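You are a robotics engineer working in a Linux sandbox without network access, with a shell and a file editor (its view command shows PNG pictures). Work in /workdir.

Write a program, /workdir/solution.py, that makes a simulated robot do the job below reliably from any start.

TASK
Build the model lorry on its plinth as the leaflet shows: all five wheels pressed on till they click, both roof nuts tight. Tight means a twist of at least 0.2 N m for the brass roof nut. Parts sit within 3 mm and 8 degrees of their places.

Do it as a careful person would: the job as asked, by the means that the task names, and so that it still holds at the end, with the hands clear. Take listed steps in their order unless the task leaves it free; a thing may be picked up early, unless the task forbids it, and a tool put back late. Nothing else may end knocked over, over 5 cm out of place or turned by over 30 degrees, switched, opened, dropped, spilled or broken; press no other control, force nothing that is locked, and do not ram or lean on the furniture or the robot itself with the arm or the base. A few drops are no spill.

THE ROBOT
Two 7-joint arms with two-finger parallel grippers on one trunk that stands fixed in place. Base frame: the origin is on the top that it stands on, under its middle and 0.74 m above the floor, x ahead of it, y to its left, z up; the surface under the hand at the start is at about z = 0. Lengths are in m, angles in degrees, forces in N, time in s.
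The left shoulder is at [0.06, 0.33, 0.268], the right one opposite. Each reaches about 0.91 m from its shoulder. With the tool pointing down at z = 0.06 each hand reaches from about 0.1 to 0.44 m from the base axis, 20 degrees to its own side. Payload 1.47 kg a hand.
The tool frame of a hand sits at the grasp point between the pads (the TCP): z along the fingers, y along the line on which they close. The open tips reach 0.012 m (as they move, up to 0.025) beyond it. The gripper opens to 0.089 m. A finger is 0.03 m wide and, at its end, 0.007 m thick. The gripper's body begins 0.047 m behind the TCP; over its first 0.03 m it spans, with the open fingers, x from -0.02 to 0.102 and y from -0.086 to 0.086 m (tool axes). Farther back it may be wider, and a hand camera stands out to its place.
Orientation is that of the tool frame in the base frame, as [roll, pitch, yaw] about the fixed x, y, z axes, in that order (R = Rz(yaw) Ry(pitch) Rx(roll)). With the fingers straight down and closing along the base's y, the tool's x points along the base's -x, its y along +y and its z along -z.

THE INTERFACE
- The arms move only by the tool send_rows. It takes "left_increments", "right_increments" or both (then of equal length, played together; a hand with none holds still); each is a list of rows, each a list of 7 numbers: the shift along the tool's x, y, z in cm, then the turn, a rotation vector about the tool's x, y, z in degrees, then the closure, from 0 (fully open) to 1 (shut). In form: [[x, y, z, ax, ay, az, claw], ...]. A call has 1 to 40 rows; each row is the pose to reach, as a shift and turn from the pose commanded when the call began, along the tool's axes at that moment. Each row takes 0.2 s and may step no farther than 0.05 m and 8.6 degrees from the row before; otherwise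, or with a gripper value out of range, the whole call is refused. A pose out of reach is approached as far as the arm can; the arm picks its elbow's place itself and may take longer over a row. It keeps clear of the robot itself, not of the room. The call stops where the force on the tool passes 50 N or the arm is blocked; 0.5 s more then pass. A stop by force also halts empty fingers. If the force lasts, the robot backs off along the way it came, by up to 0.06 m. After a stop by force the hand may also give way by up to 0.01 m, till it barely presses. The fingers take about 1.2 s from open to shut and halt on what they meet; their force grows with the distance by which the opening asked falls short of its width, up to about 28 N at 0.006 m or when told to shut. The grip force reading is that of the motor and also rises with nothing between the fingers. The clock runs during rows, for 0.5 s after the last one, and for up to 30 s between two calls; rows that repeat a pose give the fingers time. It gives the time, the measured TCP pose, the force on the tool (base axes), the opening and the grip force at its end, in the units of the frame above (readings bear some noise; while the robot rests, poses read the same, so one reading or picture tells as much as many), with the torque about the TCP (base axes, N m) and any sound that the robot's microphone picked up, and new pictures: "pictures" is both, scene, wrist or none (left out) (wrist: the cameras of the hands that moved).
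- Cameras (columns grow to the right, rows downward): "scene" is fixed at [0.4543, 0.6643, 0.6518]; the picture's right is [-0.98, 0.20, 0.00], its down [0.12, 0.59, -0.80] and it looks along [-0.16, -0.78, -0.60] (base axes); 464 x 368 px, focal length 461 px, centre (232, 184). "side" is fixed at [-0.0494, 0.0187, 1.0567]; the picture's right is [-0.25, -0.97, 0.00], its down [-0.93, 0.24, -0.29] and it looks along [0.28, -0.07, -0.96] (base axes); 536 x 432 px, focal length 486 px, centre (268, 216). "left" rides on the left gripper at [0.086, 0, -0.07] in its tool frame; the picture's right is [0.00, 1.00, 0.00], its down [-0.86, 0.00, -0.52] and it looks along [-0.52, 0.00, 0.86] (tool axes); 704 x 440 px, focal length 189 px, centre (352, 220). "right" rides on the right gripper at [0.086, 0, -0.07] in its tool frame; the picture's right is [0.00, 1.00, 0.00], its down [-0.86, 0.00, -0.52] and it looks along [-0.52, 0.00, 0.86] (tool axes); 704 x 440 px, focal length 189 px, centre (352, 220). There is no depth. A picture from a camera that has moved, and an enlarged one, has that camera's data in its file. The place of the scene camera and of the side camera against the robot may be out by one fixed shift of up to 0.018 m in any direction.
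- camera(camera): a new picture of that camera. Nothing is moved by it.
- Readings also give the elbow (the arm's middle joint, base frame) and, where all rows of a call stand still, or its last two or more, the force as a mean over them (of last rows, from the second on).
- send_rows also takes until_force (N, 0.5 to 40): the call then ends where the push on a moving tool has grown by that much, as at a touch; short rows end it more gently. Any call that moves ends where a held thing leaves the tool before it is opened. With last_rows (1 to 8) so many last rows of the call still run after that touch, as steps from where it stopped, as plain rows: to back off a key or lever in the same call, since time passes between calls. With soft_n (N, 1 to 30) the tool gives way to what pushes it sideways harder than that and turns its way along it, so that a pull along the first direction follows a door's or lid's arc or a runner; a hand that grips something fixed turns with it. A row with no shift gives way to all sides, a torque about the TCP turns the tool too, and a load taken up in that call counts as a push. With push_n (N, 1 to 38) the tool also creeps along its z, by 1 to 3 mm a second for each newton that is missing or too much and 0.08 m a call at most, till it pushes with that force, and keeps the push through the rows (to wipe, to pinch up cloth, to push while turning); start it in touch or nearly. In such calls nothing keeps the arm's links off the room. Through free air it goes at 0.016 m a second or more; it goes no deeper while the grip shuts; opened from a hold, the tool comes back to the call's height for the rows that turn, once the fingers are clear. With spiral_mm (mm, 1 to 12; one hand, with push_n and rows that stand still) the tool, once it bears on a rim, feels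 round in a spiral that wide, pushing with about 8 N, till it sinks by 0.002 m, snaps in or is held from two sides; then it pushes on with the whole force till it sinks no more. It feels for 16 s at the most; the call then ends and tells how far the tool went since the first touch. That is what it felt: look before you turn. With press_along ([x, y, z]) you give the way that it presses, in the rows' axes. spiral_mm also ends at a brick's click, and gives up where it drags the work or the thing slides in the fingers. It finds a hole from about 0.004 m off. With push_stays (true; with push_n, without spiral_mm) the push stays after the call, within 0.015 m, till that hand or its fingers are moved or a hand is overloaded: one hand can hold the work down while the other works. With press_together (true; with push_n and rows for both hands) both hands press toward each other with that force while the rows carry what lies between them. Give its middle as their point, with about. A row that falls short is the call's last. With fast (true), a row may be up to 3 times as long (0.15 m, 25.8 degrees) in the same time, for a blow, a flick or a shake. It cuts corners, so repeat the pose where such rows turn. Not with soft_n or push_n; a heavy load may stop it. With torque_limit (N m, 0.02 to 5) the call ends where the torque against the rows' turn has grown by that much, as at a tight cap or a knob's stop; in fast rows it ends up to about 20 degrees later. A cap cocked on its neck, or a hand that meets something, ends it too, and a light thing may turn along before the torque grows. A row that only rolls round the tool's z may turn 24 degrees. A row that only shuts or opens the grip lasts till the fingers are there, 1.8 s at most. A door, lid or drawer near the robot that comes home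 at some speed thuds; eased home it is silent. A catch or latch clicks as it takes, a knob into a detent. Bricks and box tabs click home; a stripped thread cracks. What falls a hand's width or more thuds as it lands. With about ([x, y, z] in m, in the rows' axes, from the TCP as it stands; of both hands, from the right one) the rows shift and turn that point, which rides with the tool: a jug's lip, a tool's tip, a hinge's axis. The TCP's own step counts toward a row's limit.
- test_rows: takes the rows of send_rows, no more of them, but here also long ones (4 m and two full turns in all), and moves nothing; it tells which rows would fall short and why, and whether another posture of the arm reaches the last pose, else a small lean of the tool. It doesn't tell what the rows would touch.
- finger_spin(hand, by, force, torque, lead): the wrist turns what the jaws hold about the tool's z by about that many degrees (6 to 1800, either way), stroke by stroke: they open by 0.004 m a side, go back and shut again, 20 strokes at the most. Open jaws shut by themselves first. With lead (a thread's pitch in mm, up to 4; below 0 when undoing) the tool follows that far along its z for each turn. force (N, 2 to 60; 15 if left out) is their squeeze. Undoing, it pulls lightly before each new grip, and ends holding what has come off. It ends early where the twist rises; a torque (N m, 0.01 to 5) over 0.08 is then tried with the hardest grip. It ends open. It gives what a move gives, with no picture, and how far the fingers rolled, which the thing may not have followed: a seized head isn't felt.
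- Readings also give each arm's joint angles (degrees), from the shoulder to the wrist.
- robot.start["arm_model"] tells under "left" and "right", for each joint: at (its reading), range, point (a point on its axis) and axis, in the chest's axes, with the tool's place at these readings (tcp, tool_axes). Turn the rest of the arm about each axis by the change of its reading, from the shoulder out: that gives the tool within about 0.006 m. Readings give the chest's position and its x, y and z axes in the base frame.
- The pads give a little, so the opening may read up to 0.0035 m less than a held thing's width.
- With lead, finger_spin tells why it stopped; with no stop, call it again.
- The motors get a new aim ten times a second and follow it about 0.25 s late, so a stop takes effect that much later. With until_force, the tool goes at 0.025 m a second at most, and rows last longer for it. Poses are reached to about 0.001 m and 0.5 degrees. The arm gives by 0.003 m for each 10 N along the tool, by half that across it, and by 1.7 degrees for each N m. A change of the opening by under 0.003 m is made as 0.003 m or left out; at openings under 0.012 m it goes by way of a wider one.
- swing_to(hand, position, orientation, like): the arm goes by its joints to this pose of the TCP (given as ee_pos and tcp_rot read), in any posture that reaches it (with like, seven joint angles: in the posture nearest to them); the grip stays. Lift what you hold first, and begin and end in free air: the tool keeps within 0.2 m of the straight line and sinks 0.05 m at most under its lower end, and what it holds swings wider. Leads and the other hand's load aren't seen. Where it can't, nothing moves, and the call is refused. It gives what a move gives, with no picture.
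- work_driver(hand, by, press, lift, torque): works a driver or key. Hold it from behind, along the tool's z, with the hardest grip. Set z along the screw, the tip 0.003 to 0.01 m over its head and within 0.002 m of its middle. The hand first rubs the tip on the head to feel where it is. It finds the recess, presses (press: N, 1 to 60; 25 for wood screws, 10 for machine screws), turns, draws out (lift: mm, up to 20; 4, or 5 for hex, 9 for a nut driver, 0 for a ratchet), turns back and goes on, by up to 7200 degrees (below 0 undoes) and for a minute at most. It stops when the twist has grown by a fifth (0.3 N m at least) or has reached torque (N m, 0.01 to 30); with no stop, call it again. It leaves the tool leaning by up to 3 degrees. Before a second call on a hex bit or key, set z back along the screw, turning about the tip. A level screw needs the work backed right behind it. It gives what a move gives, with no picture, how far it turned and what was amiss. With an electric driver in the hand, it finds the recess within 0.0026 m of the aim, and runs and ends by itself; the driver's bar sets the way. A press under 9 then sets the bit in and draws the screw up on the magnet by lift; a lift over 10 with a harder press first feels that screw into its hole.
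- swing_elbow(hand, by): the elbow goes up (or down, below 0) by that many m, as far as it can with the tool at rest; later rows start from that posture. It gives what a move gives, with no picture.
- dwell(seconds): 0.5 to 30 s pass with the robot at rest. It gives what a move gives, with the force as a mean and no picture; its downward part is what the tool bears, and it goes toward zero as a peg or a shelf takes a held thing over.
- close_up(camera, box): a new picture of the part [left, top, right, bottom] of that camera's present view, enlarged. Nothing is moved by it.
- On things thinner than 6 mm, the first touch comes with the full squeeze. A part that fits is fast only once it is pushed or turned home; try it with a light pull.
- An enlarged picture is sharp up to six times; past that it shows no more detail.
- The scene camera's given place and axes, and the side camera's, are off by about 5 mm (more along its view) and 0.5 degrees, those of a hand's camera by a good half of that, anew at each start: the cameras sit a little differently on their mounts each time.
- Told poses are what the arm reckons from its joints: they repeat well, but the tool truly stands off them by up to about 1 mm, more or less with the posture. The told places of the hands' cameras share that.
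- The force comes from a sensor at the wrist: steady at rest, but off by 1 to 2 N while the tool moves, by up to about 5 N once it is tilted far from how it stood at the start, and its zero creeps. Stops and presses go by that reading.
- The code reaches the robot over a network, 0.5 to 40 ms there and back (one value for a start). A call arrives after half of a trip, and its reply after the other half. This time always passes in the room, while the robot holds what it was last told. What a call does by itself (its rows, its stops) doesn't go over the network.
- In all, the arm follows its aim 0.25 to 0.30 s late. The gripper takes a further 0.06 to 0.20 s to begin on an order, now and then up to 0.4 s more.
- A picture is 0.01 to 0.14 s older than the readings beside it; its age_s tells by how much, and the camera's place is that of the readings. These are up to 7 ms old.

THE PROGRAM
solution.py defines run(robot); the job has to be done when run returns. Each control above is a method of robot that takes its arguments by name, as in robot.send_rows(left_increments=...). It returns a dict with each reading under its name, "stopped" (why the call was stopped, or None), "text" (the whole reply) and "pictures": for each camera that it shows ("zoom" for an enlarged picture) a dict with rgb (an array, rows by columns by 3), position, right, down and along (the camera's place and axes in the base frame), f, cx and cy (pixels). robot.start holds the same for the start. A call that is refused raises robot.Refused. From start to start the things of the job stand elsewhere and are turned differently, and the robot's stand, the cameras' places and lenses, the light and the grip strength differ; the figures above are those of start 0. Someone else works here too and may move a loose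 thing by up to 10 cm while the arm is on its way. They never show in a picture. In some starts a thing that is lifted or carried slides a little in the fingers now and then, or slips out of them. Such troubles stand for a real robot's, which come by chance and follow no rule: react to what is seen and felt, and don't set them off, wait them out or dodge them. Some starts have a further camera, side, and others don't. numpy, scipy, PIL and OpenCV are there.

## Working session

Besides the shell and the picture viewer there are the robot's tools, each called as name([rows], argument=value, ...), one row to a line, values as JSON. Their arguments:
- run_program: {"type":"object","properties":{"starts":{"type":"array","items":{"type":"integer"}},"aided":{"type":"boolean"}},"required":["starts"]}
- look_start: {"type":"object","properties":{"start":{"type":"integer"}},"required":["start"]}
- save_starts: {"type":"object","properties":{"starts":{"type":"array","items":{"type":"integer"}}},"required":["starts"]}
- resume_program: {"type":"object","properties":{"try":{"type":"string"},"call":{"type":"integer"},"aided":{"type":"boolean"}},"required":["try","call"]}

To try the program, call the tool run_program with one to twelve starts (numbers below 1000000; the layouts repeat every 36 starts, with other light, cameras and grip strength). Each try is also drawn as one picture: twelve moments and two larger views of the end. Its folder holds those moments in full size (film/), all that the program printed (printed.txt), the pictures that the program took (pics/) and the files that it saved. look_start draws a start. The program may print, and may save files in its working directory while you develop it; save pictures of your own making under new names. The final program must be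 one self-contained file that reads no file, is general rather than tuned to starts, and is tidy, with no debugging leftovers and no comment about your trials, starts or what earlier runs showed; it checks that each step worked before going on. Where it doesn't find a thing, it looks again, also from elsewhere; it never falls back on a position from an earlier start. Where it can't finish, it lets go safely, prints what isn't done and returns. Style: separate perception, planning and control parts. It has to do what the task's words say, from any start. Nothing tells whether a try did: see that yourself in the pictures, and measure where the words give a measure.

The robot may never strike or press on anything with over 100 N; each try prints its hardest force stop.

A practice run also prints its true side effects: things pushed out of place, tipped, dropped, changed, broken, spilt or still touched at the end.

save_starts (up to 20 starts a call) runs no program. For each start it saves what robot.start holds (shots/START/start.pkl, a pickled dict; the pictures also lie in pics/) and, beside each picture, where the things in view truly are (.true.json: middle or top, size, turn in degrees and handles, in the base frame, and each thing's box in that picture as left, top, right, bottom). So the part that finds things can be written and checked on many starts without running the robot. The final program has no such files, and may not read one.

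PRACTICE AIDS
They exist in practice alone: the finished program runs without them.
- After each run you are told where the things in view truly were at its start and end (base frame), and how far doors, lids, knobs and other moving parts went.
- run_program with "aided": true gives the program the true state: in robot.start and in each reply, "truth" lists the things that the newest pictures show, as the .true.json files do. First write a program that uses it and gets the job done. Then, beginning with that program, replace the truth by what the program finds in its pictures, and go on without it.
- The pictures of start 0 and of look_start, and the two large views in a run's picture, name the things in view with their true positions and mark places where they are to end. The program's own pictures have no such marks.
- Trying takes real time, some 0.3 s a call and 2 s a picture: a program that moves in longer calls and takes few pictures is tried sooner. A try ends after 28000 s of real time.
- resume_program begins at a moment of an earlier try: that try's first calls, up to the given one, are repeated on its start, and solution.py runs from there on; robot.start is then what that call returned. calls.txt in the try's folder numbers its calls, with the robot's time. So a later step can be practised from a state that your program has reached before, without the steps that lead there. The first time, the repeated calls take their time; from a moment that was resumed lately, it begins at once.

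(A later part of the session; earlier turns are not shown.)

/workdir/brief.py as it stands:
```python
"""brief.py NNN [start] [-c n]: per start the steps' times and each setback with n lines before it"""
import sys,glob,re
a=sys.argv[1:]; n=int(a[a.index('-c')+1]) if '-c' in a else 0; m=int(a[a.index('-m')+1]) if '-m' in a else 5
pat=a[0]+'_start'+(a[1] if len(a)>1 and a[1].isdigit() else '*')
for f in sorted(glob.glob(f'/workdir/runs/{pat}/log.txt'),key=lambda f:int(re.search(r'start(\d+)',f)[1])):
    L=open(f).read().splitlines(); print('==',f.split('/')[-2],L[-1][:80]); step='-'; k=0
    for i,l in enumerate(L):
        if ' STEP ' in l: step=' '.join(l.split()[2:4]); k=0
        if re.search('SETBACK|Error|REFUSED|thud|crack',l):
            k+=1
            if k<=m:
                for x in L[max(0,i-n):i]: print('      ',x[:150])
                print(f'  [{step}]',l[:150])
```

```bash
cd /workdir && cat src/f3_builder.py src/f2_fitter.py
```

```text
class Builder:
    """Works through the leaflet, and mends what goes wrong on the way."""

    ACTIONS = 24

    def __init__(self, robot):
        self.arms = [Arm(robot, side) for side in ("left", "right")]
        self.bench = Bench()
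        self.reach = Reach(self.bench, self.arms)
        self.planner = Planner(self.bench, self.reach)
        self.arranger = Arranger(self.bench, self.reach, self.planner)
        self.pilot = Pilot(self.arms, self.reach)
        self.scout = Scout(self.bench, self.reach, self.pilot)
        self.fitter = Fitter(self.bench, self.planner, self.pilot, self.scout)
        self.fastener = Fastener(self.bench, self.planner, self.pilot, self.scout)
        self.fitted = {}
        self.site = None
        self.towed = False
        self.tries_in_hand = 0

    @property
    def remaining(self):
        return [step for step in LEAFLET if step not in self.fitted]

    @property
    def clicks(self):
        return sum(arm.clicks for arm in self.arms)

    def build(self):
        if self.bench.room.field is None:
            self.scout.survey()
        for step in self.remaining:
            trace("step", self, step)
            if not self.carry_out(step):
                break
        self.finish()

    def carry_out(self, step):
        """Keep at a step till it is done, each time another way; at a dead end, with less room asked for the arms."""
        self.reach.shunned, self.reach.barred, self.reach.slack = [], [], 0.0
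        clicks = self.clicks
        for _ in range(self.ACTIONS):
            try:
                if self.advance(step, clicks):
                    return True
            except Setback as setback:
                print(f"At the {step.kind.name}: {setback}.")
                trace("setback", self, setback)
                if isinstance(setback, DeadEnd):
                    self.site = None
                    self.reach.slack += 5 * MM
                elif not isinstance(setback, Upset) and self.arms[0].stand:
                    (self.reach.barred if isinstance(setback, Barred) else self.reach.shunned).append(self.arms[0].stand)
                if self.reach.slack > 16 * MM:
                    break
        return False

    def advance(self, step, clicks):
        """Do the next thing that a step needs, from whatever state. Tells whether the step is done."""
        self.scout.search({step.kind, step.bearer, *BASES} if self.reach.slack else ())
        self.bench.level()
        if self.bench.bearer(step) not in self.bench.placed:
            raise DeadEnd(f"the {step.bearer.name} is not to be found")
        if arm := next((arm for arm in self.arms if arm.held), None):
            self.get_rid(arm, step)
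        elif move := self.mend_site():
            self.perform(move)
        elif part := self.bench.occupant(step):
            return self.make_fast(step, part, clicks)
        else:
            self.perform(self.fetching(step))
        return False

    def perform(self, move):
        self.tries_in_hand = 0
        self.fitter.bring(move)

    def mend_site(self):
        """A move toward a better site for the chassis, if it has come to stand where the arms cannot work on it."""
        if self.site is not None and np.less(gap(self.site, self.bench.chassis.pose), (0.02, 10 * DEG)).all():
            return None
        move = self.arranger.better_site(self.remaining)
        self.site = None if move else self.bench.chassis.pose
        return move

    def fetching(self, step):
        """The next move toward having a part in a step's place. A rack is drawn aside once at most."""
        loose = [part for part in self.bench.placed if part.kind not in BASES and part not in self.fitted.values()]
        if move := self.arranger.tidying(loose, step):
            return move
        parts = [part for part in loose if part.kind is step.kind]
        move = self.planner.next_move(parts, step)
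        rack = self.bench.all(WHEEL_RACK)[0]
        if (not move or move.cost > 2.2) and not self.towed and any(part.bearer is rack for part in parts):
            tow = self.arranger.towing(rack)
            move, self.towed = tow or move, bool(tow)
        move = move or next(filter(None, map(self.arranger.clearing, parts)), None)
        if move is None:
            raise DeadEnd(f"no {step.kind.name} can be brought to its place")
        return move

    def get_rid(self, arm, step=None):
        """Go on with a part that a setback has left in the hand: two more tries at its place, then a stop for it."""
        again = step and arm.held.kind is step.kind and self.planner.putting(arm, step)
        places = [step] * 2 * bool(again) + list(self.planner.stowing(arm))
        if not places:
            raise DeadEnd(f"nowhere to put the {arm.held.kind.name}")
        self.tries_in_hand += 1
        self.fitter.set_down(arm, places[min(self.tries_in_hand, len(places)) - 1])

    def make_fast(self, step, part, clicks):
        if step.kind is NUT:
            self.fastener.screw(step, part)
        elif step.kind in (WHEEL, STEERING_WHEEL):
            if self.clicks == clicks:
                (self.fastener.squeeze if step.kind is WHEEL else self.fastener.press)(step, part)
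            if self.clicks == clicks:
                raise Setback(f"the {step.kind.name} has not clicked")
        part.put(part.kind.nearest(step.pose(), part.mounting), part.bearer)
        self.fitted[step] = part
        return True

    def finish(self):
        """Put down what is still held, take the hands away and tell what is not done."""
        for arm in list(self.arms):
            for action in (self.get_rid, self.fitter.let_go, self.pilot.park):
                try:
                    if arm.held or action == self.pilot.park:
                        action(arm)
                except Setback as setback:
                    print(f"At the end: {setback}.")
        names = [step.kind.name for step in self.remaining]
        print("Not done: " + ", ".join(names) + "." if names else "The lorry is built.")


def run(robot):
    Builder(robot).build()


class Fitter:
    """Takes parts up and sets them down."""

    # Where a part that sticks is tried next, across its way in (mm).
    PECKS = ((0, 0), (0, 0), (0, -1.1), (0, 1.1), (1.1, 0), (-1.1, 0), (1.5, -1.5), (-1.5, 1.5), (-1.5, -1.5), (1.5, 1.5))

    def __init__(self, bench, planner, pilot, scout):
        self.bench = bench
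        self.planner = planner
        self.pilot = pilot
        self.scout = scout

    def bring(self, move):
        if move.part.kind in BASES:
            return self.shift(move)
        self.take(move)
        move.part.haunts.append((move.place.pose(move.place.short * MM), self.bench.bearer(move.place)))
        self.set_down(move.stand.arm, move.place)

    def take(self, move, lift=20 * MM):
        part, grasp, stand, arm = move.part, move.grasp, move.stand, move.stand.arm
        trace("plan", move)
        planned = part.pose
        self.pilot.travel(stand)
        self.scout.glance(arm)
        arm.grip(opened(grasp.width, TAKING_PLAY))
        self.pilot.go(arm, stand.hover)
        self.scout.inspect(arm, part, SEATED if any(self.bench.occupant(slot) is part for slot in SLOTS) else ASKEW)
        tilted = np.linalg.norm(planned[2, :3] - part.pose[2, :3]) > 3 * DEG
        tool = (part.pose if tilted else slid(planned, part.pose)) @ inverse(planned) @ stand.tool
        part.mark()
        self.pilot.go(arm, raised(tool, arm.aim[2, 3]))
        self.pilot.go(arm, tool, until_force=TOUCH)
        if not arm.closes_on(grasp.width):
            arm.grip(opened(grasp.width, TAKING_PLAY))
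            part.lose()
            raise Setback(f"the fingers missed the {part.kind.name}")
        arm.grasp = grasp
        part.put(part.kind.nearest(inverse(grasp.tool), inverse(arm.tool) @ part.pose), arm.palm)
        arm.move(shifted(arm.aim, lift * Z), stride=7 * MM)

    def carrying(self, arm, place, out, aside=(0, 0)):
        """The tool pose that holds the part so far out of a place, and a little aside (mm)."""
        offset = np.dot(aside, [X, np.abs(np.cross(place.way, X))]) * MM
        if place.bearer:
            offset = self.bench.bearer(place).pose[:3, :3] @ offset
        return shifted(self.bench.goal(place, arm.held, out * MM), offset) @ inverse(arm.held.mounting)

    def sight(self, arm, place):
        """See the held part and what is to bear it in one picture."""
        part, bearer = arm.held, self.bench.bearer(place)
        spot = self.bench.where(place)[:3, 3]
        around = frame(bearer) if place in SLOTS else cuboid(spot, (0.07, 0.07, 0.005))
        view = arm.look_at(np.vstack([frame(part, 4 * MM), around]))
        seen = self.bench.measure_held(view, part)
        if bearer and self.bench.shows(view, bearer.root):
            self.scout.check(view, bearer.root, LOOSE)
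            if bearer.bearer:
                self.bench.measure_fitted(view, bearer)
        if place.bearer and not seen:
            raise Setback(f"the {part.kind.name} is not as it was in the hand")

    def set_down(self, arm, place):
        stand = self.planner.putting(arm, place)
        if stand is None:
            raise Setback(f"no way to set the {arm.held.kind.name} down")
        trace("put", stand)
        self.pilot.travel(stand)
        self.scout.glance(arm)
        self.sight(arm, place)
        outside = self.carrying(arm, place, place.entry + 7)
        self.pilot.go(arm, raised(outside, stand.hover[2, 3]), stride=20 * MM)
        if not place.bearer:
            arm.move(self.carrying(arm, place, place.short or -6), until_force=TOUCH)
            return self.release(arm, place)
        self.pilot.go(arm, outside, until_force=TOUCH)
        attempt = self.thread if place.threaded else self.lower if place.way[2] else self.slide_on
        for aside in self.PECKS:
            self.sight(arm, place)
            if attempt(arm, place, aside):
                return self.release(arm, place)
        self.pilot.go(arm, self.carrying(arm, place, place.entry + 7))
        raise Setback(f"the {arm.held.kind.name} does not go in")

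    def _out(self, arm, place):
        out = self.bench.misfit(place, arm.held)[0] / MM
        trace("out", arm, place)
        return out

    def lower(self, arm, place, aside):
        """Let a part down till it touches. Unless it is home then, lift it off again."""
        self.pilot.go(arm, self.carrying(arm, place, min(self._out(arm, place), place.entry + 3), aside))
        arm.move(self.carrying(arm, place, -2.5, aside), stride=2 * MM, until_force=TOUCH)
        if self._out(arm, place) < place.short + 4.5:
            return True
        arm.move(shifted(arm.aim, 3.5 * MM * Z))
        return False

    def slide_on(self, arm, place, aside):
        """Slide a wheel onto its axle, bit by bit. The plinth gives way too easily to be felt, so each bit is seen."""
        self.pilot.go(arm, self.carrying(arm, place, place.entry + 3, aside))
        for out, offset, leeway in ((place.entry - 5, aside, 1.7), (place.short, (0, 0), 2.5)):
            arm.move(self.carrying(arm, place, out, offset), stride=2.5 * MM, until_force=TOUCH)
            self.sight(arm, place)
            if self._out(arm, place) > out + leeway:
                arm.move(self.carrying(arm, place, place.entry + 4, offset))
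                return False
        return True

    def thread(self, arm, place, aside):
        """Start a nut on its stud with a light push, and try it with a light pull."""
        self.pilot.go(arm, self.carrying(arm, place, place.entry + 3, aside))
        unloaded = arm.force[2]
        arm.move(self.carrying(arm, place, 3, aside), stride=1.5 * MM, until_force=TOUCH)
        self._out(arm, place)
        arm.move(shifted(arm.aim, -1.8 * MM * Z))
        trace("pull", arm.force[2] - unloaded, arm.tool[2, 3] / MM)
        arm.roll(arm.stand.sweep, 15 * DEG)
        self._out(arm, place)
        for _ in range(5):
            arm.move(shifted(arm.aim, 0.9 * MM * Z))
            trace("pull", arm.force[2] - unloaded, arm.tool[2, 3] / MM)
            if arm.force[2] - unloaded < -2:
                return True
        arm.move(shifted(arm.aim, 3 * MM * Z))
        arm.roll(-arm.stand.sweep)
        return False

    def release(self, arm, place):
        """Let go, lift the hand away and see how the part has come to rest."""
        part, bearer = arm.held, self.bench.bearer(place)
        if place.way[2] and not place.threaded:
            home = self.bench.goal(place, part, place.short * MM)
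            part.pose = shifted(part.pose, (home[2, 3] - part.pose[2, 3]) * Z)
        part.hand_to(bearer)
        arm.grip(opened(arm.grasp.width, LEAVING_PLAY))
        if place.rough:
            part.lose()
            back = arm.aim @ pose(-0.06 * Z)
            return arm.reaches(back) and self.pilot.go(arm, back, stride=8 * MM)
        self.pilot.go(arm, shifted(arm.aim, 0.045 * Z), stride=12 * MM)
        self.scout.inspect(arm, part, ASKEW if place.short else SEATED)
        trace("released", self.bench, place, part)

    def let_go(self, arm):
        """Lower what a hand holds onto whatever is under it, and leave it there."""
        arm.move(pose(arm.aim[:3, 3] * [1, 1, 0], arm.aim[:3, :3]), until_force=TOUCH)
        arm.held.lose()
        arm.grip(opened(arm.grasp.width, TAKING_PLAY))

    def shift(self, move):
        """Carry the chassis or a rack to another site, barely off the table."""
        arm, lift = move.stand.arm, 7 * MM
        self.take(move, lift)
        there = self.carrying(arm, move.place, lift / MM)
        if arm.reaches(there):
            arm.move(there, stride=8 * MM, until_force=8)
        arm.move(shifted(arm.aim, -(lift + MM) * Z), stride=2 * MM, until_force=TOUCH)
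        self.release(arm, move.place)


def rolled(first, second):
    """How far a hand that points down has been rolled on from one pose to another, up to nearly a turn."""
    return (heading(inverse(first) @ second) + 10 * DEG) % (2 * np.pi) - 10 * DEG


class Fastener:
    """Presses the wheels home and tightens the nuts."""

    # Twists (N m): the one at which a nut is taken to bear on the roof, and those asked of it in turn to call it tight.
    SNUG = 0.12
    TIGHT = (0.28, 0.25, 0.22)

    def __init__(self, bench, planner, pilot, scout):
        self.bench = bench
        self.planner = planner
        self.pilot = pilot
        self.scout = scout

    def _come_down(self, stand, part, opening):
        """Bring a hand to its stand at the lorry, steered by a look from the hover."""
        if stand is None:
            raise DeadEnd(f"no way to get at the {part.kind.name}")
        trace("put", stand)
        arm, chassis, planned = stand.arm, self.bench.chassis, self.bench.chassis.pose
        self.pilot.travel(stand)
        self.scout.glance(arm)
        arm.grip(opening)
        self.pilot.go(arm, stand.hover)
        self.scout.check(arm.look_at(frame(part, 30 * MM)), chassis, LOOSE)
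        tool = slid(stand.tool, chassis.pose @ inverse(planned) @ stand.tool)
        self.pilot.go(arm, raised(tool, arm.aim[2, 3]))
        self.pilot.go(arm, tool, until_force=TOUCH)
        return arm

    def squeeze(self, step, wheel):
        """Click a wheel home between the fingers, one on its hub and one behind the deck's pins."""
        arm = self._come_down(self.planner.squeezing(step), wheel, FULL_OPENING)
        self.pilot.go(arm, shifted(arm.aim, -SQUEEZE_LEEWAY * self.bench.chassis.pose[:3, :3] @ step.way))
        clicks = arm.clicks
        for _ in range(3):
            if arm.clicks == clicks:
                arm.grip(0)
                arm.stay(3)
                trace("squeezed", arm, arm.clicks - clicks)
                arm.grip(0.07)
        if arm.clicks > clicks:
            wheel.put(step.pose(), self.bench.chassis)
        self.pilot.go(arm, shifted(arm.aim, 0.05 * Z), stride=12 * MM)
        self.scout.inspect(arm, wheel, SEATED if arm.clicks > clicks else ASKEW)
        trace("released", self.bench, step, wheel)

    def press(self, step, wheel):
        """Click the steering wheel home with the shut fingertips."""
        arm = self._come_down(self.planner.pressing(step), wheel, 0)
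        clicks, above = arm.clicks, arm.aim
        for force in (15, 22, 30):
            if arm.clicks == clicks:
                arm.move(shifted(above, -24 * MM * Z), stride=MM, until_force=force)
                trace("pressed", arm, arm.clicks - clicks, (above[2, 3] - arm.tool[2, 3]) / MM)
        self.pilot.go(arm, shifted(above, 0.03 * Z))

    def screw(self, step, nut):
        """Run a nut down stroke by stroke. The last ones are slow, or the whole lorry would turn."""
        stand = self.planner.screwing(step)
        arm = self._come_down(stand, nut, NUT_OPENING)
        strokes = range(int(9 * 2 * np.pi / stand.sweep))
        if not (any(self._stroke(arm, nut, stand.sweep, 23 * DEG, self.SNUG) for _ in strokes)
                and any(self._stroke(arm, nut, 90 * DEG, 3 * DEG, twist) for twist in self.TIGHT)):
            raise Setback("the nut does not come tight")
        nut.put(step.pose(), self.bench.chassis)
        self.pilot.go(arm, shifted(arm.aim, 0.04 * Z), stride=12 * MM)
        self.scout.inspect(arm, nut, SEATED)
        trace("released", self.bench, step, nut)
        if self.bench.misfit(step, nut)[0] > 2.5 * MM:
            raise Setback("the nut is not down")

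    def _stroke(self, arm, nut, angle, stride, twist):
        """Grip the nut, turn it, let go and turn back. Tells whether the twist rose so high."""
        start = arm.aim
        if not arm.closes_on(NUT_WIDTH):
            arm.grip(NUT_OPENING)
            nut.mark()
            nut.lose()
            raise Setback("the fingers missed the nut")
        stopped = arm.roll(angle, stride, torque_limit=twist)
        trace("stroke", arm, rolled(start, arm.tool) / DEG)
        arm.grip(NUT_OPENING)
        arm.roll(-rolled(start, arm.aim))
        if stopped:
            self.pilot.go(arm, start)
        return "torque" in str(stopped)
```

```bash
cd /workdir && cat /tmp/f1.txt; cat /tmp/f2.txt; cat src/f1_scout.py src/e1_arm.py
```

```text
036_start69 LOAD:r15>table <36s> SHIFT-chas(80,-60,-15 rf) r15 r r15 r r r r r r15f^(3.1) r15 r15 r r r30 r r 76s
036_start51 r r r15 r^ l60f^>table(6.6) r r15 r15>table(4.2) r r r15(2.4) rf(2.4) l l15^ l30^>slot(6.0) l15^ l45(3.0) l l 32s


# ======================================================================================
# The job
# ======================================================================================

def frame(thing, margin=8 * MM):
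    """Points that a picture has to take in to show a thing."""
    corners = carry(thing.pose, thing.kind.shape.corners)
    return np.vstack([corners + offset for offset in cuboid((0, 0, 0), margin)])


class Scout:
    """Finds the things, at the start and whenever one is not where it was."""

    FIRST_LOOKS = ((0.3, 0.08), (0.3, -0.33))
    MORE_LOOKS = ((0.5, -0.15), (0.25, -0.55), (0.5, -0.5), (0.16, -0.05), (0.5, 0.2), *FIRST_LOOKS)

    def __init__(self, bench, reach, pilot):
        self.bench = bench
        self.reach = reach
        self.pilot = pilot
        self.vantages = []

    def survey(self):
        """Map the room from above, and go on looking until the whole kit is found."""
        for spot in self.FIRST_LOOKS:
            for stand in list(itertools.islice(self.reach.lookouts(np.r_[spot, 0]), 3)):
                self.look_from(stand)
        self.bench.room.settle()
        self.search()
        self.look_behind(self.bench.standing)

    def search(self, needed=()):
        """Look for what is newly lost, and anew for kinds that are needed: where it was last seen, then all over."""
        sought = [thing for thing in self.bench.lost if not thing.searches or thing.kind in needed]
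        last_seen = [thing.last_seen[:2, 3] for thing in sought if thing.last_seen is not None]
        earlier = max((thing.searches for thing in sought), default=0)
        aside = turn(Z, 2.4 * earlier) @ X * (0.07 if earlier else 0)
        for spot in (*last_seen, *self.MORE_LOOKS) if sought else ():
            for stand in list(itertools.islice(self.reach.lookouts(np.r_[spot, 0] + aside), 3)):
                if any(thing.mounting is None for thing in sought):
                    self.look_from(stand)
                    self.bench.room.settle()
        for thing in sought:
            thing.searches += 1
        self.look_behind([thing for thing in sought if thing in self.bench.standing])

    def look_behind(self, things):
        """Look from above things that stand near something tall, then from beyond that: it may leave the hand room."""
        for thing, distances in itertools.product(things, ([0], [0.26, 0.2, 0.14])):
            crest = self.bench.room.crest(thing.middle, thing.kind.shape.radius + 0.075)
            if crest is not None:
                outward = unit((crest - thing.middle) * [1, 1, 0])
                spots = [thing.middle * [1, 1, 0] + distance * outward for distance in distances]
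                if all(np.linalg.norm(spots[0] - other) > 0.08 for other in self.vantages):
                    self.vantages.append(spots[0])
                    any(map(self.look_from, itertools.islice(self.reach.vantages(spots, outward), 3)))
                    self.bench.room.settle()

    def look_from(self, stand):
        """Scan the table from a stand. Tells whether the hand got there."""
        try:
            self.pilot.travel(stand)
        except Setback:
            return False
        self.scan(stand.arm)
        return True

    def scan(self, arm):
        if not arm.calibrated and not arm.held:
            arm.calibrate()
        view = arm.look()
        self.bench.forget_moved(view)
        closer = []
        for points in self.bench.strangers(view):
            done = any(each.focal > 3 * view.focal and each.inside(each.project(points)).all() for each in closer)
            if self.bench.lost and not done and not self.bench.explains(view, points.mean(0)):
                closer.append(arm.look_at(points))
                self.bench.identify(closer[-1])
        for thing in self.bench.lost:
            self.try_haunts(arm, view, thing)
        for part in self.bench.fallen:
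            for points in self.bench.signs(view, part.kind):
                if part.mounting is None:
                    self.bench.rummage(arm.look_at(np.vstack([points, points.mean(0) + 2 * (points - points.mean(0))])), part)
        self.bench.map_room(view)

    def try_haunts(self, arm, view, thing):
        """See whether a lost thing is in or on another one after all, where it makes no patch of its own."""
        for mounting, bearer in thing.haunts:
            if bearer is None or bearer in self.bench.placed:
                thing.put(mounting, bearer)
                vacant = all(np.linalg.norm(other.middle - thing.middle) > 5 * MM for other in self.bench.all(thing.kind)
                             if other in self.bench.placed and other is not thing)
                if vacant and view.inside(view.project(thing.middle), 60):
                    if self.bench.measure(arm.look_at(frame(thing)), thing, ASKEW if bearer else LOOSE, needed=0.48):
                        return
                thing.put(None)

    def glance(self, arm):
        """Make sure, before the hand goes down, that nothing round it has been moved."""
        if moved := self.bench.forget_moved(arm.look()):
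            raise Upset(f"the {moved[0].kind.name} has been moved")

    def inspect(self, arm, part, spread):
        """Take a close look at a part that has to be there, and at what it rests on."""
        view = arm.look_at(frame(part, (25 if part.bearer else 8) * MM))
        if part.bearer:
            self.bench.measure(view, part.root, LOOSE)
        flat = not part.bearer and part.kind.levelled(part.pose) is not part.pose
        self.check(view, part, LOOSE if flat else spread)

    def check(self, view, thing, spread):
        """Measure a thing that has to be there."""
        if not self.bench.measure(view, thing, spread):
            thing.mark()
            thing.lose()
            raise Setback(f"the {thing.kind.name} is not where it was")


# ======================================================================================
# Control
# ======================================================================================

TOUCH = 4.0


class Setback(Exception):
    """Something went wrong that another approach may mend."""


class Upset(Setback):
    """A thing is not where it was, through no fault of the approach."""


class Barred(Setback):
    """An arm cannot get to the stand that was planned."""


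class DeadEnd(Setback):
    """No plan is to be found as things stand."""


class Arm:
    """One arm with its gripper and its camera."""

    def __init__(self, robot, side):
        self.robot = robot
        self.side = side
        self.chain = Chain(robot.start, side)
        self.whole_picture = robot.start["pictures"][side]
        self.reading = robot.start
        self.aim = self.tool
        self.claw = 0.0
        self.mount = CAMERA
        self.calibrated = False
        self.clicks = 0
        self.stand = None
        self.grasp = None
        self.palm = Thing(Kind("hand", Shape(), "dark"))
        self.palm.put(self.tool)

    @property
    def tool(self):
        axes = Rotation.from_euler("xyz", self.reading[self.side + "_tcp_rot"], degrees=True).as_matrix()
        return pose(self.reading[self.side + "_ee_pos"], axes)

    @property
    def posture(self):
        return np.array(self.reading[self.side + "_joint angles"]) * DEG * self.chain.senses

    @property
    def opening(self):
        return self.reading[self.side + "_grip_width"]

    @property
    def force(self):
        return np.array(self.reading[self.side + "_wrist_force"])

    @property
    def held(self):
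        return self.palm.load[0] if self.palm.load else None

    @property
    def wrist(self):
        """The way that the wrist has to stay turned: with a load, as it was when that was taken up."""
        return Chain.wrist(self.stand.above) if self.held else 0

    def _note(self, reply, aim):
        """Keep a reply, and the pose from which the robot will count the next rows. Tells why it stopped, if it did."""
        self.reading = reply
        self.palm.put(self.tool)
        self.clicks += "snap" in str(reply.get("heard"))
        self.aim = self.tool if reply["stopped"] or gap(aim, self.tool)[0] > 12 * MM else aim
        part = self.held
        if part and ("left the tool" in str(reply["stopped"]) or self.opening < self.grasp.width - 6 * MM):
            part.lose()
            raise Upset(f"the {part.kind.name} slipped from the {self.side} hand")
        return reply["stopped"]

    def _rows(self, twists):
        rows = [[*map(float, twist[:3] * 100), *map(float, twist[3:] / DEG), self.claw] for twist in twists]
        return {self.side + "_increments": rows}

    def _send(self, twists, aim, **options):
        return self._note(self.robot.send_rows(**self._rows(twists), **options), aim)

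    def _twists(self, targets, stride):
        twists = [np.zeros(6)]
        for target in targets:
            leg = to_twist(inverse(self.aim) @ target) - twists[-1]
            count = np.ceil(max(np.linalg.norm(leg[:3]) / stride, np.linalg.norm(leg[3:]) / (8 * DEG), 1))
            twists += list(twists[-1] + np.linspace(0, 1, min(int(count), 40 // len(targets)) + 1)[1:, None] * leg)
        return twists[1:]

    def reaches(self, *targets):
        return "short by" not in self.robot.test_rows(**self._rows(self._twists(targets, 30 * MM)))["text"]

    def move(self, *targets, stride=30 * MM, **options):
        """Go in straight lines through some poses."""
        return self._send(self._twists(targets, stride), targets[-1], **options)

    def roll(self, angle, stride=23 * DEG, **options):
        """Turn about the fingers' axis."""
        twists = np.linspace(0, angle, int(abs(angle) / stride) + 2)[1:, None] * np.eye(6)[5]
        return self._send(twists, self.aim @ from_twist(twists[-1]), **options)

    def stay(self, rows):
        return self._send(np.zeros((rows, 6)), self.aim)

    def swing(self, posture):
        target = self.chain.forward(posture[None])[0][0]
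        angles = Rotation.from_matrix(target[:3, :3]).as_euler("xyz", degrees=True)
        reply = self.robot.swing_to(hand=self.side, position=target[:3, 3].tolist(), orientation=angles.tolist(),
                                    like=(posture * self.chain.senses / DEG).tolist())
        return self._note(reply, target)

    def grip(self, opening):
        self.claw = float(np.clip(1 - opening / FULL_OPENING, 0, 1))
        self.stay(2)

    def closes_on(self, width):
        """Shut the fingers. Tells whether they met something that wide."""
        self.grip(0)
        trace("grip", self, width)
        return max(width - 4 * MM, 0.2 * MM) < self.opening < width + 2 * MM

    def _view(self, picture):
        return View(picture["rgb"], self.tool @ self.mount, picture["f"], (picture["cx"] - 0.5, picture["cy"] - 0.5),
                    (draw_hand(round(self.opening, 4)), self.tool))

    def look(self):
        return self._view(self.robot.camera(camera=self.side)["pictures"][self.side])

    def look_at(self, points):
        """An enlarged picture that takes in the points."""
        whole = self.whole_picture
        size = np.array(whole["rgb"].shape[1::-1])
        local = carry(inverse(self.tool @ self.mount), points)
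        pixels = (whole["cx"], whole["cy"]) + whole["f"] * local[:, :2] / np.maximum(local[:, 2:], 0.01)
        low, high = np.clip([pixels.min(0), pixels.max(0)], 0, size)
        half = size / 2 * np.clip(((high - low) / size).max(), 1 / 6, 1)
        middle = np.clip((low + high) / 2, half, size - half)
        box = np.rint(np.r_[middle - half, middle + half]).astype(int).tolist()
        return self._view(self.robot.close_up(camera=self.side, box=box)["pictures"]["zoom"])

    def calibrate(self):
        """Learn how the camera sits, from a close look at the empty fingers."""
        self.grip(50 * MM)
        tip = tip_reach(self.opening)
        view = self.look_at(carry(self.tool, cuboid((0, 0, tip - 0.018), (0.02, 0.039, 0.022))))
        fit = find_mount(view, self.tool, self.opening)
        trace("mount", fit)
        if fit.support > 0.7:
            self.mount, self.calibrated = fit.pose, True


class Pilot:
    """Gets the arms about, one at a time; the one at work is first in the list."""

    def __init__(self, arms, reach):
        self.arms = arms
        self.reach = reach

    @staticmethod
    def go(arm, *targets, **options):
        """A move in straight lines that has to arrive."""
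        stopped = arm.move(*targets, **options)
        if gap(arm.tool, targets[-1])[0] > 3 * MM:
            raise Setback(f"the {arm.side} hand did not arrive: {stopped}")

    @staticmethod
    def rise(arm):
        """Leave the work straight upward, then by the way that the hand came."""
        level, retreat = TRAVEL_LEVEL, np.zeros(3)
        if arm.stand:
            level, retreat = arm.stand.hover[2, 3], (arm.stand.gate - arm.stand.tool)[:3, 3] * [1, 1, 0]
        gate = raised(shifted(arm.aim, retreat), TRAVEL_LEVEL)
        for _ in range(3):
            if arm.tool[2, 3] < TRAVEL_LEVEL - 0.01:
                arm.move(raised(arm.aim, level), gate)

    def fly(self, arm, goal):
        """Swing an arm to a posture. Where the robot refuses a leg, a route that begins otherwise is sought."""
        refused = []
        for _ in range(5):
            routes = (route for route in Router(self.reach, arm, goal).routes()
                      if not any(np.allclose(leg, route[0], atol=2 * DEG) for leg in refused))
            try:
                for leg in next(routes):
                    self._swing(arm, leg)
                return
            except arm.robot.Refused:
                refused.append(leg)
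            except StopIteration:
                break
        raise Barred(f"no way for the {arm.side} arm")

    def _swing(self, arm, posture):
        """One leg of a route. A load that has to tilt on the way is carried in shorter ones."""
        try:
            stopped = arm.swing(posture)
        except arm.robot.Refused:
            if not arm.held or np.abs(posture - arm.posture).max() < 20 * DEG:
                raise
            self._swing(arm, (arm.posture + posture) / 2)
            return self._swing(arm, posture)
        if stopped:
            raise Setback(f"the {arm.side} arm was stopped: {stopped}")

    def park(self, arm):
        self.rise(arm)
        parked = arm.chain.parked(arm.posture, bool(arm.held))
        if np.abs(arm.posture - parked)[:6].max() > 15 * DEG:
            self.fly(arm, parked)

    def travel(self, stand):
        """Bring an arm to the gate of a stand, with the other one out of the way."""
        arm = stand.arm
        self.arms.sort(key=lambda each: each is not arm)
        self.park(self.arms[1])
        self.rise(arm)
        arm.stand = stand
        if np.abs(arm.posture - stand.above).max() > 2 * DEG:
            self.fly(arm, stand.above)
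        if stand.tool[2, 3] < TRAVEL_LEVEL and not arm.reaches(stand.hover, stand.tool):
            raise Barred(f"the {arm.side} hand cannot get down there")
```

run_program(starts=[87,96,94,77,83,82], aided=true)

```text
start 87: the program ran to its end; ended at 931 s after 769 calls; force stops 0; side effects: none; picture: runs/037_start87/film.png
truly, at the start (base frame, m): lorry chassis middle [0.21, 0.0, 0.067], turned -90.0 degrees; small clockwork unit middle [0.028, 0.209, 0.019], turned 90.0 degrees; teal bonnet middle [-0.04, 0.112, 0.016], turned 179.0 degrees; brass radiator middle [0.405, 0.32, 0.021], turned 36.0 degrees; red cab seat middle [0.068, 0.064, 0.02], turned 119.0 degrees; cream cab roof middle [0.333, 0.033, 0.005], turned -98.0 degrees; wooden load bed middle [0.257, -0.402, 0.025], turned -59.0 degrees; teal sideboard middle [0.173, -0.264, 0.024], turned -81.0 degrees; teal sideboard middle [0.209, -0.258, 0.024], turned -81.0 degrees; cream tailboard middle [0.244, -0.252, 0.024], turned -81.0 degrees; lorry wheel middle [0.222, 0.317, 0.026], turned -104.0 degrees; lorry wheel middle [0.203, 0.243, 0.026], turned -104.0 degrees; lorry wheel middle [0.267, 0.306, 0.026], turned -104.0 degrees; lorry wheel middle [0.248, 0.232, 0.026], turned -104.0 degrees; steering wheel middle [0.306, 0.159, 0.005], turned 55.0 degrees; brass roof nut middle [0.316, -0.131, 0.007], turned 28.0 degrees
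truly, at the end (base frame, m): lorry chassis middle [0.21, -0.009, 0.067], turned -90.0 degrees; small clockwork unit middle [0.21, 0.074, 0.075], turned 90.0 degrees; teal bonnet middle [-0.04, 0.112, 0.016], turned 179.0 degrees; brass radiator middle [0.253, 0.14, 0.013], turned 90.0 degrees; red cab seat middle [0.068, 0.064, 0.02], turned 119.0 degrees; cream cab roof middle [0.333, 0.033, 0.005], turned -98.0 degrees; wooden load bed middle [0.257, -0.402, 0.025], turned -59.0 degrees; teal sideboard middle [0.173, -0.264, 0.024], turned -81.0 degrees; teal sideboard middle [0.209, -0.258, 0.024], turned -81.0 degrees; cream tailboard middle [0.244, -0.252, 0.024], turned -81.0 degrees; lorry wheel middle [0.252, -0.079, 0.045], turned -90.0 degrees; lorry wheel middle [0.169, -0.079, 0.045], turned -90.0 degrees; lorry wheel middle [0.251, 0.074, 0.045], turned -90.0 degrees; lorry wheel middle [0.168, 0.074, 0.045], turned 90.0 degrees; steering wheel middle [0.306, 0.159, 0.005], turned 55.0 degrees; brass roof nut middle [0.316, -0.131, 0.007], turned 28.0 degrees
At the clockwork unit: the clockwork unit slipped from the left hand.
At the clockwork unit: the clockwork unit is not where it was.
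At the clockwork unit: the clockwork unit is not where it was.
At the clockwork unit: the clockwork unit does not go in.
At the clockwork unit: the clockwork unit does not go in.
At the clockwork unit: the clockwork unit does not go in.
At the clockwork unit: the clockwork unit is not where it was.
At the clockwork unit: the clockwork unit is not where it was.
At the clockwork unit: the right hand did not arrive: stopped in row 1 (right hand): the arm was blocked (forearm on something outside); the commanded pose is now the measured one.
At the clockwork unit: the clockwork unit is not where it was.
At the clockwork unit: the clockwork unit does not go in.
At the clockwork unit: the clockwork unit does not go in.
At the clockwork unit: the clockwork unit does not go in.
At the clockwork unit: the clockwork unit is not where it was.
At the radiator: the radiator slipped from the right hand.
At the radiator: no radiator can be brought to its place.
At the radiator: no radiator can be brought to its place.
At the radiator: no radiator can be brought to its place.
At the radiator: no radiator can be brought to its place.
Not done: radiator, bonnet, steering wheel, seat, load bed, tailboard, sideboard, sideboard, roof, nut, nut.

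start 96: the program ran to its end; ended at 335 s after 196 calls; force stops 0; side effects: none; picture: runs/037_start96/film.png
truly, at the start (base frame, m): lorry chassis middle [0.221, -0.062, 0.067], turned 167.0 degrees; small clockwork unit middle [0.314, 0.275, 0.019], turned 98.0 degrees; teal bonnet middle [0.242, 0.094, 0.016], turned 171.0 degrees; brass radiator middle [0.389, -0.001, 0.021], turned -15.0 degrees; red cab seat middle [0.455, 0.33, 0.02], turned -167.0 degrees; cream cab roof middle [0.439, 0.106, 0.005], turned 107.0 degrees; wooden load bed middle [0.365, -0.368, 0.025], turned 163.0 degrees; teal sideboard middle [0.187, -0.298, 0.024], turned -74.0 degrees; teal sideboard middle [0.222, -0.288, 0.024], turned -74.0 degrees; cream tailboard middle [0.256, -0.278, 0.024], turned -74.0 degrees; lorry wheel middle [0.075, 0.226, 0.026], turned -92.0 degrees; lorry wheel middle [0.072, 0.15, 0.026], turned -92.0 degrees; lorry wheel middle [0.121, 0.224, 0.026], turned -92.0 degrees; lorry wheel middle [0.118, 0.148, 0.026], turned -92.0 degrees; steering wheel middle [0.309, 0.062, 0.005], turned 22.0 degrees; brass roof nut middle [0.463, -0.037, 0.007], turned 154.0 degrees
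truly, at the end (base frame, m): lorry chassis middle [0.221, -0.062, 0.067], turned 168.0 degrees; small clockwork unit middle [0.314, 0.275, 0.019], turned 98.0 degrees; teal bonnet middle [0.242, 0.094, 0.016], turned 171.0 degrees; brass radiator middle [0.389, -0.001, 0.021], turned -15.0 degrees; red cab seat middle [0.455, 0.33, 0.02], turned -167.0 degrees; cream cab roof middle [0.439, 0.106, 0.005], turned 107.0 degrees; wooden load bed middle [0.365, -0.368, 0.025], turned 163.0 degrees; teal sideboard middle [0.187, -0.298, 0.024], turned -74.0 degrees; teal sideboard middle [0.222, -0.288, 0.024], turned -74.0 degrees; cream tailboard middle [0.256, -0.278, 0.024], turned -74.0 degrees; lorry wheel middle [0.075, 0.227, 0.026], turned -93.0 degrees; lorry wheel middle [0.293, -0.12, 0.045], turned 168.0 degrees; lorry wheel middle [0.162, -0.006, 0.045], turned -12.0 degrees; lorry wheel middle [0.311, -0.039, 0.045], turned -12.0 degrees; steering wheel middle [0.309, 0.062, 0.005], turned 22.0 degrees; brass roof nut middle [0.463, -0.037, 0.007], turned 154.0 degrees
At the wheel: no way for the left arm.
At the wheel: no wheel can be brought to its place.
At the wheel: no wheel can be brought to its place.
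At the wheel: no wheel can be brought to its place.
At the wheel: no wheel can be brought to its place.
Not done: wheel, clockwork unit, radiator, bonnet, steering wheel, seat, load bed, tailboard, sideboard, sideboard, roof, nut, nut.

start 94: the program ran to its end; ended at 906 s after 651 calls; force stops 0; side effects: none; picture: runs/037_start94/film.png
truly, at the start (base frame, m): lorry chassis middle [0.241, -0.039, 0.067], turned 165.0 degrees; small clockwork unit middle [0.141, 0.109, 0.019], turned -27.0 degrees; teal bonnet middle [0.365, 0.355, 0.016], turned -34.0 degrees; brass radiator middle [0.503, 0.377, 0.021], turned -155.0 degrees; red cab seat middle [0.36, 0.239, 0.02], turned -48.0 degrees; cream cab roof middle [0.332, 0.123, 0.005], turned 125.0 degrees; wooden load bed middle [0.24, -0.372, 0.025], turned -96.0 degrees; teal sideboard middle [0.094, -0.212, 0.024], turned -86.0 degrees; teal sideboard middle [0.129, -0.209, 0.024], turned -86.0 degrees; cream tailboard middle [0.165, -0.206, 0.024], turned -86.0 degrees; lorry wheel middle [0.235, 0.317, 0.026], turned -99.0 degrees; lorry wheel middle [0.224, 0.242, 0.026], turned -99.0 degrees; lorry wheel middle [0.281, 0.31, 0.026], turned -99.0 degrees; lorry wheel middle [0.269, 0.235, 0.026], turned -99.0 degrees; steering wheel middle [0.029, 0.169, 0.005], turned 136.0 degrees; brass roof nut middle [0.56, -0.309, 0.007], turned 77.0 degrees
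truly, at the end (base frame, m): lorry chassis middle [0.241, -0.039, 0.067], turned 165.0 degrees; small clockwork unit middle [0.322, -0.061, 0.075], turned -15.0 degrees; teal bonnet middle [0.322, -0.061, 0.072], turned 165.0 degrees; brass radiator middle [0.347, -0.068, 0.077], turned -15.0 degrees; red cab seat middle [0.248, -0.041, 0.076], turned 165.0 degrees; cream cab roof middle [0.332, 0.123, 0.005], turned 125.0 degrees; wooden load bed middle [0.18, -0.023, 0.081], turned 166.0 degrees; teal sideboard middle [0.64, 0.542, 0.006], turned 173.0 degrees; teal sideboard middle [0.192, -0.002, 0.076], turned -14.0 degrees; cream tailboard middle [0.137, -0.012, 0.076], turned -104.0 degrees; lorry wheel middle [0.163, -0.061, 0.045], turned 165.0 degrees; lorry wheel middle [0.184, 0.019, 0.045], turned -15.0 degrees; lorry wheel middle [0.31, -0.101, 0.045], turned 165.0 degrees; lorry wheel middle [0.332, -0.02, 0.045], turned -15.0 degrees; steering wheel middle [0.283, -0.05, 0.093], turned 152.0 degrees; brass roof nut middle [0.56, -0.309, 0.007], turned 77.0 degrees
At the radiator: no radiator can be brought to its place.
At the radiator: no radiator can be brought to its place.
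At the radiator: no radiator can be brought to its place.
At the steering wheel: no way for the right arm.
At the steering wheel: the right hand cannot get down there.
At the steering wheel: the right hand cannot get down there.
At the steering wheel: the right hand cannot get down there.
At the sideboard: the sideboard is not as it was in the hand.
At the sideboard: the chassis is not where it was.
At the sideboard: the chassis is not where it was.
At the sideboard: no sideboard can be brought to its place.
At the sideboard: no sideboard can be brought to its place.
At the sideboard: no sideboard can be brought to its place.
At the sideboard: no sideboard can be brought to its place.
Not done: sideboard, roof, nut, nut.

start 77: the program ran to its end; ended at 997 s after 695 calls; force stops 0; side effects: none; picture: runs/037_start77/film.png
truly, at the start (base frame, m): lorry chassis middle [0.332, -0.376, 0.067], turned 89.0 degrees; small clockwork unit middle [0.565, -0.099, 0.019], turned -20.0 degrees; teal bonnet middle [0.425, -0.117, 0.016], turned -91.0 degrees; brass radiator middle [0.432, -0.441, 0.021], turned 118.0 degrees; red cab seat middle [0.494, -0.059, 0.02], turned 43.0 degrees; cream cab roof middle [0.501, -0.416, 0.005], turned -94.0 degrees; wooden load bed middle [0.468, -0.558, 0.025], turned 35.0 degrees; teal sideboard middle [0.222, -0.569, 0.024], turned -97.0 degrees; teal sideboard middle [0.258, -0.573, 0.024], turned -97.0 degrees; cream tailboard middle [0.294, -0.578, 0.024], turned -97.0 degrees; lorry wheel middle [0.278, -0.093, 0.026], turned -94.0 degrees; lorry wheel middle [0.273, -0.169, 0.026], turned -94.0 degrees; lorry wheel middle [0.324, -0.096, 0.026], turned -94.0 degrees; lorry wheel middle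 [0.319, -0.172, 0.026], turned -94.0 degrees; steering wheel middle [0.21, -0.351, 0.005], turned -30.0 degrees; brass roof nut middle [0.354, -0.691, 0.007], turned 102.0 degrees
truly, at the end (base frame, m): lorry chassis middle [0.353, -0.375, 0.067], turned 89.0 degrees; small clockwork unit middle [0.351, -0.458, 0.075], turned 89.0 degrees; teal bonnet middle [0.351, -0.458, 0.072], turned -91.0 degrees; brass radiator middle [0.35, -0.484, 0.077], turned -92.0 degrees; red cab seat middle [0.353, -0.383, 0.076], turned 89.0 degrees; cream cab roof middle [0.353, -0.402, 0.119], turned -1.0 degrees; wooden load bed middle [0.354, -0.312, 0.081], turned 89.0 degrees; teal sideboard middle [0.377, -0.319, 0.076], turned -92.0 degrees; teal sideboard middle [0.332, -0.318, 0.076], turned -92.0 degrees; cream tailboard middle [0.356, -0.268, 0.076], turned -1.0 degrees; lorry wheel middle [0.309, -0.457, 0.045], turned -91.0 degrees; lorry wheel middle [0.396, -0.306, 0.045], turned -91.0 degrees; lorry wheel middle [0.313, -0.304, 0.045], turned -91.0 degrees; lorry wheel middle [0.392, -0.459, 0.045], turned -91.0 degrees; steering wheel middle [0.352, -0.419, 0.093], turned -107.0 degrees; brass roof nut middle [0.326, -0.401, 0.13], turned 125.0 degrees
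At the roof: no roof can be brought to its place.
At the roof: no roof can be brought to its place.
The lorry is built.

start 83: the program ran to its end; ended at 963 s after 646 calls; force stops 0; side effects: none; picture: runs/037_start83/film.png
truly, at the start (base frame, m): lorry chassis middle [0.36, -0.05, 0.067], turned -90.0 degrees; small clockwork unit middle [0.372, 0.277, 0.019], turned -174.0 degrees; teal bonnet middle [0.28, 0.219, 0.016], turned 98.0 degrees; brass radiator middle [0.467, 0.059, 0.021], turned -19.0 degrees; red cab seat middle [0.411, 0.205, 0.02], turned 150.0 degrees; cream cab roof middle [0.675, -0.329, 0.005], turned 8.0 degrees; wooden load bed middle [0.45, -0.408, 0.025], turned -41.0 degrees; teal sideboard middle [0.178, -0.173, 0.024], turned -76.0 degrees; teal sideboard middle [0.213, -0.165, 0.024], turned -76.0 degrees; cream tailboard middle [0.248, -0.156, 0.024], turned -76.0 degrees; lorry wheel middle [0.115, 0.194, 0.026], turned -77.0 degrees; lorry wheel middle [0.132, 0.12, 0.026], turned -77.0 degrees; lorry wheel middle [0.16, 0.205, 0.026], turned -77.0 degrees; lorry wheel middle [0.177, 0.131, 0.026], turned -77.0 degrees; steering wheel middle [0.128, -0.004, 0.005], turned -53.0 degrees; brass roof nut middle [0.566, -0.33, 0.007], turned 43.0 degrees
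truly, at the end (base frame, m): lorry chassis middle [0.358, -0.05, 0.067], turned -91.0 degrees; small clockwork unit middle [0.359, 0.033, 0.075], turned 89.0 degrees; teal bonnet middle [0.36, 0.033, 0.072], turned 89.0 degrees; brass radiator middle [0.36, 0.06, 0.077], turned 89.0 degrees; red cab seat middle [0.358, -0.042, 0.076], turned -91.0 degrees; cream cab roof middle [0.359, -0.023, 0.119], turned -1.0 degrees; wooden load bed middle [0.358, -0.114, 0.081], turned -91.0 degrees; teal sideboard middle [0.335, -0.108, 0.076], turned -91.0 degrees; teal sideboard middle [0.381, -0.108, 0.076], turned -91.0 degrees; cream tailboard middle [0.358, -0.158, 0.076], turned -1.0 degrees; lorry wheel middle [0.399, -0.121, 0.045], turned 89.0 degrees; lorry wheel middle [0.401, 0.032, 0.045], turned -91.0 degrees; lorry wheel middle [0.316, -0.12, 0.045], turned -91.0 degrees; lorry wheel middle [0.318, 0.033, 0.045], turned -91.0 degrees; steering wheel middle [0.359, -0.006, 0.093], turned -25.0 degrees; brass roof nut middle [0.333, -0.023, 0.13], turned -22.0 degrees
The lorry is built.

start 82: the program ran to its end; ended at 1017 s after 682 calls; force stops 0; side effects: none; picture: runs/037_start82/film.png
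truly, at the start (base frame, m): lorry chassis middle [0.359, -0.021, 0.067], turned 90.0 degrees; small clockwork unit middle [0.174, 0.148, 0.019], turned 180.0 degrees; teal bonnet middle [0.372, 0.193, 0.016], turned -85.0 degrees; brass radiator middle [0.285, 0.167, 0.021], turned 35.0 degrees; red cab seat middle [0.362, 0.306, 0.02], turned -58.0 degrees; cream cab roof middle [0.138, 0.019, 0.005], turned -2.0 degrees; wooden load bed middle [0.316, -0.409, 0.025], turned 175.0 degrees; teal sideboard middle [0.205, -0.217, 0.024], turned -87.0 degrees; teal sideboard middle [0.241, -0.215, 0.024], turned -87.0 degrees; cream tailboard middle [0.277, -0.213, 0.024], turned -87.0 degrees; lorry wheel middle [0.215, 0.326, 0.026], turned -86.0 degrees; lorry wheel middle [0.22, 0.25, 0.026], turned -86.0 degrees; lorry wheel middle [0.261, 0.329, 0.026], turned -86.0 degrees; lorry wheel middle [0.266, 0.253, 0.026], turned -86.0 degrees; steering wheel middle [0.136, 0.254, 0.005], turned 173.0 degrees; brass roof nut middle [0.447, -0.17, 0.007], turned -173.0 degrees
truly, at the end (base frame, m): lorry chassis middle [0.359, -0.021, 0.067], turned 90.0 degrees; small clockwork unit middle [0.359, -0.104, 0.075], turned 90.0 degrees; teal bonnet middle [0.36, -0.105, 0.072], turned -90.0 degrees; brass radiator middle [0.359, -0.131, 0.077], turned -90.0 degrees; red cab seat middle [0.359, -0.029, 0.076], turned 90.0 degrees; cream cab roof middle [0.359, -0.048, 0.119], turned 0.0 degrees; wooden load bed middle [0.359, 0.042, 0.081], turned 90.0 degrees; teal sideboard middle [0.336, 0.037, 0.076], turned -90.0 degrees; teal sideboard middle [0.382, 0.037, 0.076], turned -90.0 degrees; cream tailboard middle [0.359, 0.086, 0.076], turned 0.0 degrees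; lorry wheel middle [0.317, 0.049, 0.045], turned 90.0 degrees; lorry wheel middle [0.317, -0.104, 0.045], turned 90.0 degrees; lorry wheel middle [0.4, 0.049, 0.045], turned 90.0 degrees; lorry wheel middle [0.4, -0.104, 0.045], turned -90.0 degrees; steering wheel middle [0.359, -0.065, 0.093], turned 114.0 degrees; brass roof nut middle [0.333, -0.048, 0.13], turned 48.0 degrees
The lorry is built.
```

```bash
cd /workdir && python brief.py 037 2>&1 | head -150
```

```text
== 037_start77 695 END real 1646 cpu 177 fitted 16
  [13 roof] 524 SETBACK no roof can be brought to its place
  [13 roof] 524 SETBACK no roof can be brought to its place
== 037_start82 682 END real 1800 cpu 203 fitted 16
== 037_start83 646 END real 1571 cpu 147 fitted 16
== 037_start87 769 END real 1620 cpu 265 fitted 5
  [4 clockwork] 240    ! send_rows stopped in row 6 (left hand): the held thing left the tool; the commanded pose is now the measured one thud
  [4 clockwork] 240 SETBACK the clockwork unit slipped from the left hand
  [4 clockwork] 257 SETBACK the clockwork unit is not where it was
  [4 clockwork] 285 SETBACK the clockwork unit is not where it was
  [4 clockwork] 350 SETBACK the clockwork unit does not go in
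  [5 radiator] 763    ! swing_to stopped (right hand): the held thing left the tool; the commanded pose is now the measured one thud
  [5 radiator] 763 SETBACK the radiator slipped from the right hand
  [5 radiator] 768 SETBACK no radiator can be brought to its place
  [5 radiator] 768 SETBACK no radiator can be brought to its place
  [5 radiator] 768 SETBACK no radiator can be brought to its place
== 037_start94 646 END real 1455 cpu 225 fitted 12
  [5 radiator] 302 SETBACK no radiator can be brought to its place
  [5 radiator] 302 SETBACK no radiator can be brought to its place
  [5 radiator] 302 SETBACK no radiator can be brought to its place
  [7 steering] 359    REFUSED swing_to [ 93.   5.   0. 113.   0.  61. 153.] it found no way there; nothing moved
  [7 steering] 360    REFUSED swing_to [ 93.   5.   0. 113.   0.  61. 153.] it found no way there; nothing moved
  [7 steering] 361    REFUSED swing_to [ 93.   5.   0. 113.   0.  61. 153.] it found no way there; nothing moved
  [7 steering] 362    REFUSED swing_to [ 93.   5.   0. 113.   0.  61. 153.] it found no way there; nothing moved
  [7 steering] 363    REFUSED swing_to [ 93.   5.   0. 113.   0.  61. 153.] it found no way there; nothing moved
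  [11 sideboard] 510 SETBACK the sideboard is not as it was in the hand
  [12 sideboard] 545 SETBACK the chassis is not where it was
  [12 sideboard] 558 SETBACK the chassis is not where it was
  [12 sideboard] 560    ! swing_to stopped (left hand): the held thing left the tool; the commanded pose is now the measured one thud
  [12 sideboard] 569 SETBACK no sideboard can be brought to its place
  [12 sideboard] 644 SETBACK no sideboard can be brought to its place
== 037_start96 190 END real 652 cpu 195 fitted 3
  [1 wheel] 95    REFUSED swing_to [  10.  -36.   49.  145. -163.  -73.  131.] it found no way there; nothing moved
  [1 wheel] 96    REFUSED swing_to [  10.  -36.   49.  145. -163.  -73.  131.] it found no way there; nothing moved
  [1 wheel] 97    REFUSED swing_to [  10.  -36.   49.  145. -163.  -73.  131.] it found no way there; nothing moved
  [1 wheel] 98    REFUSED swing_to [  10.  -36.   49.  145. -163.  -73.  131.] it found no way there; nothing moved
  [1 wheel] 99    REFUSED swing_to [  10.  -36.   49.  145. -163.  -73.  131.] it found no way there; nothing moved
  [3 wheel] 187 SETBACK no wheel can be brought to its place
  [3 wheel] 187 SETBACK no wheel can be brought to its place
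  [3 wheel] 187 SETBACK no wheel can be brought to its place
  [3 wheel] 187 SETBACK no wheel can be brought to its place
```

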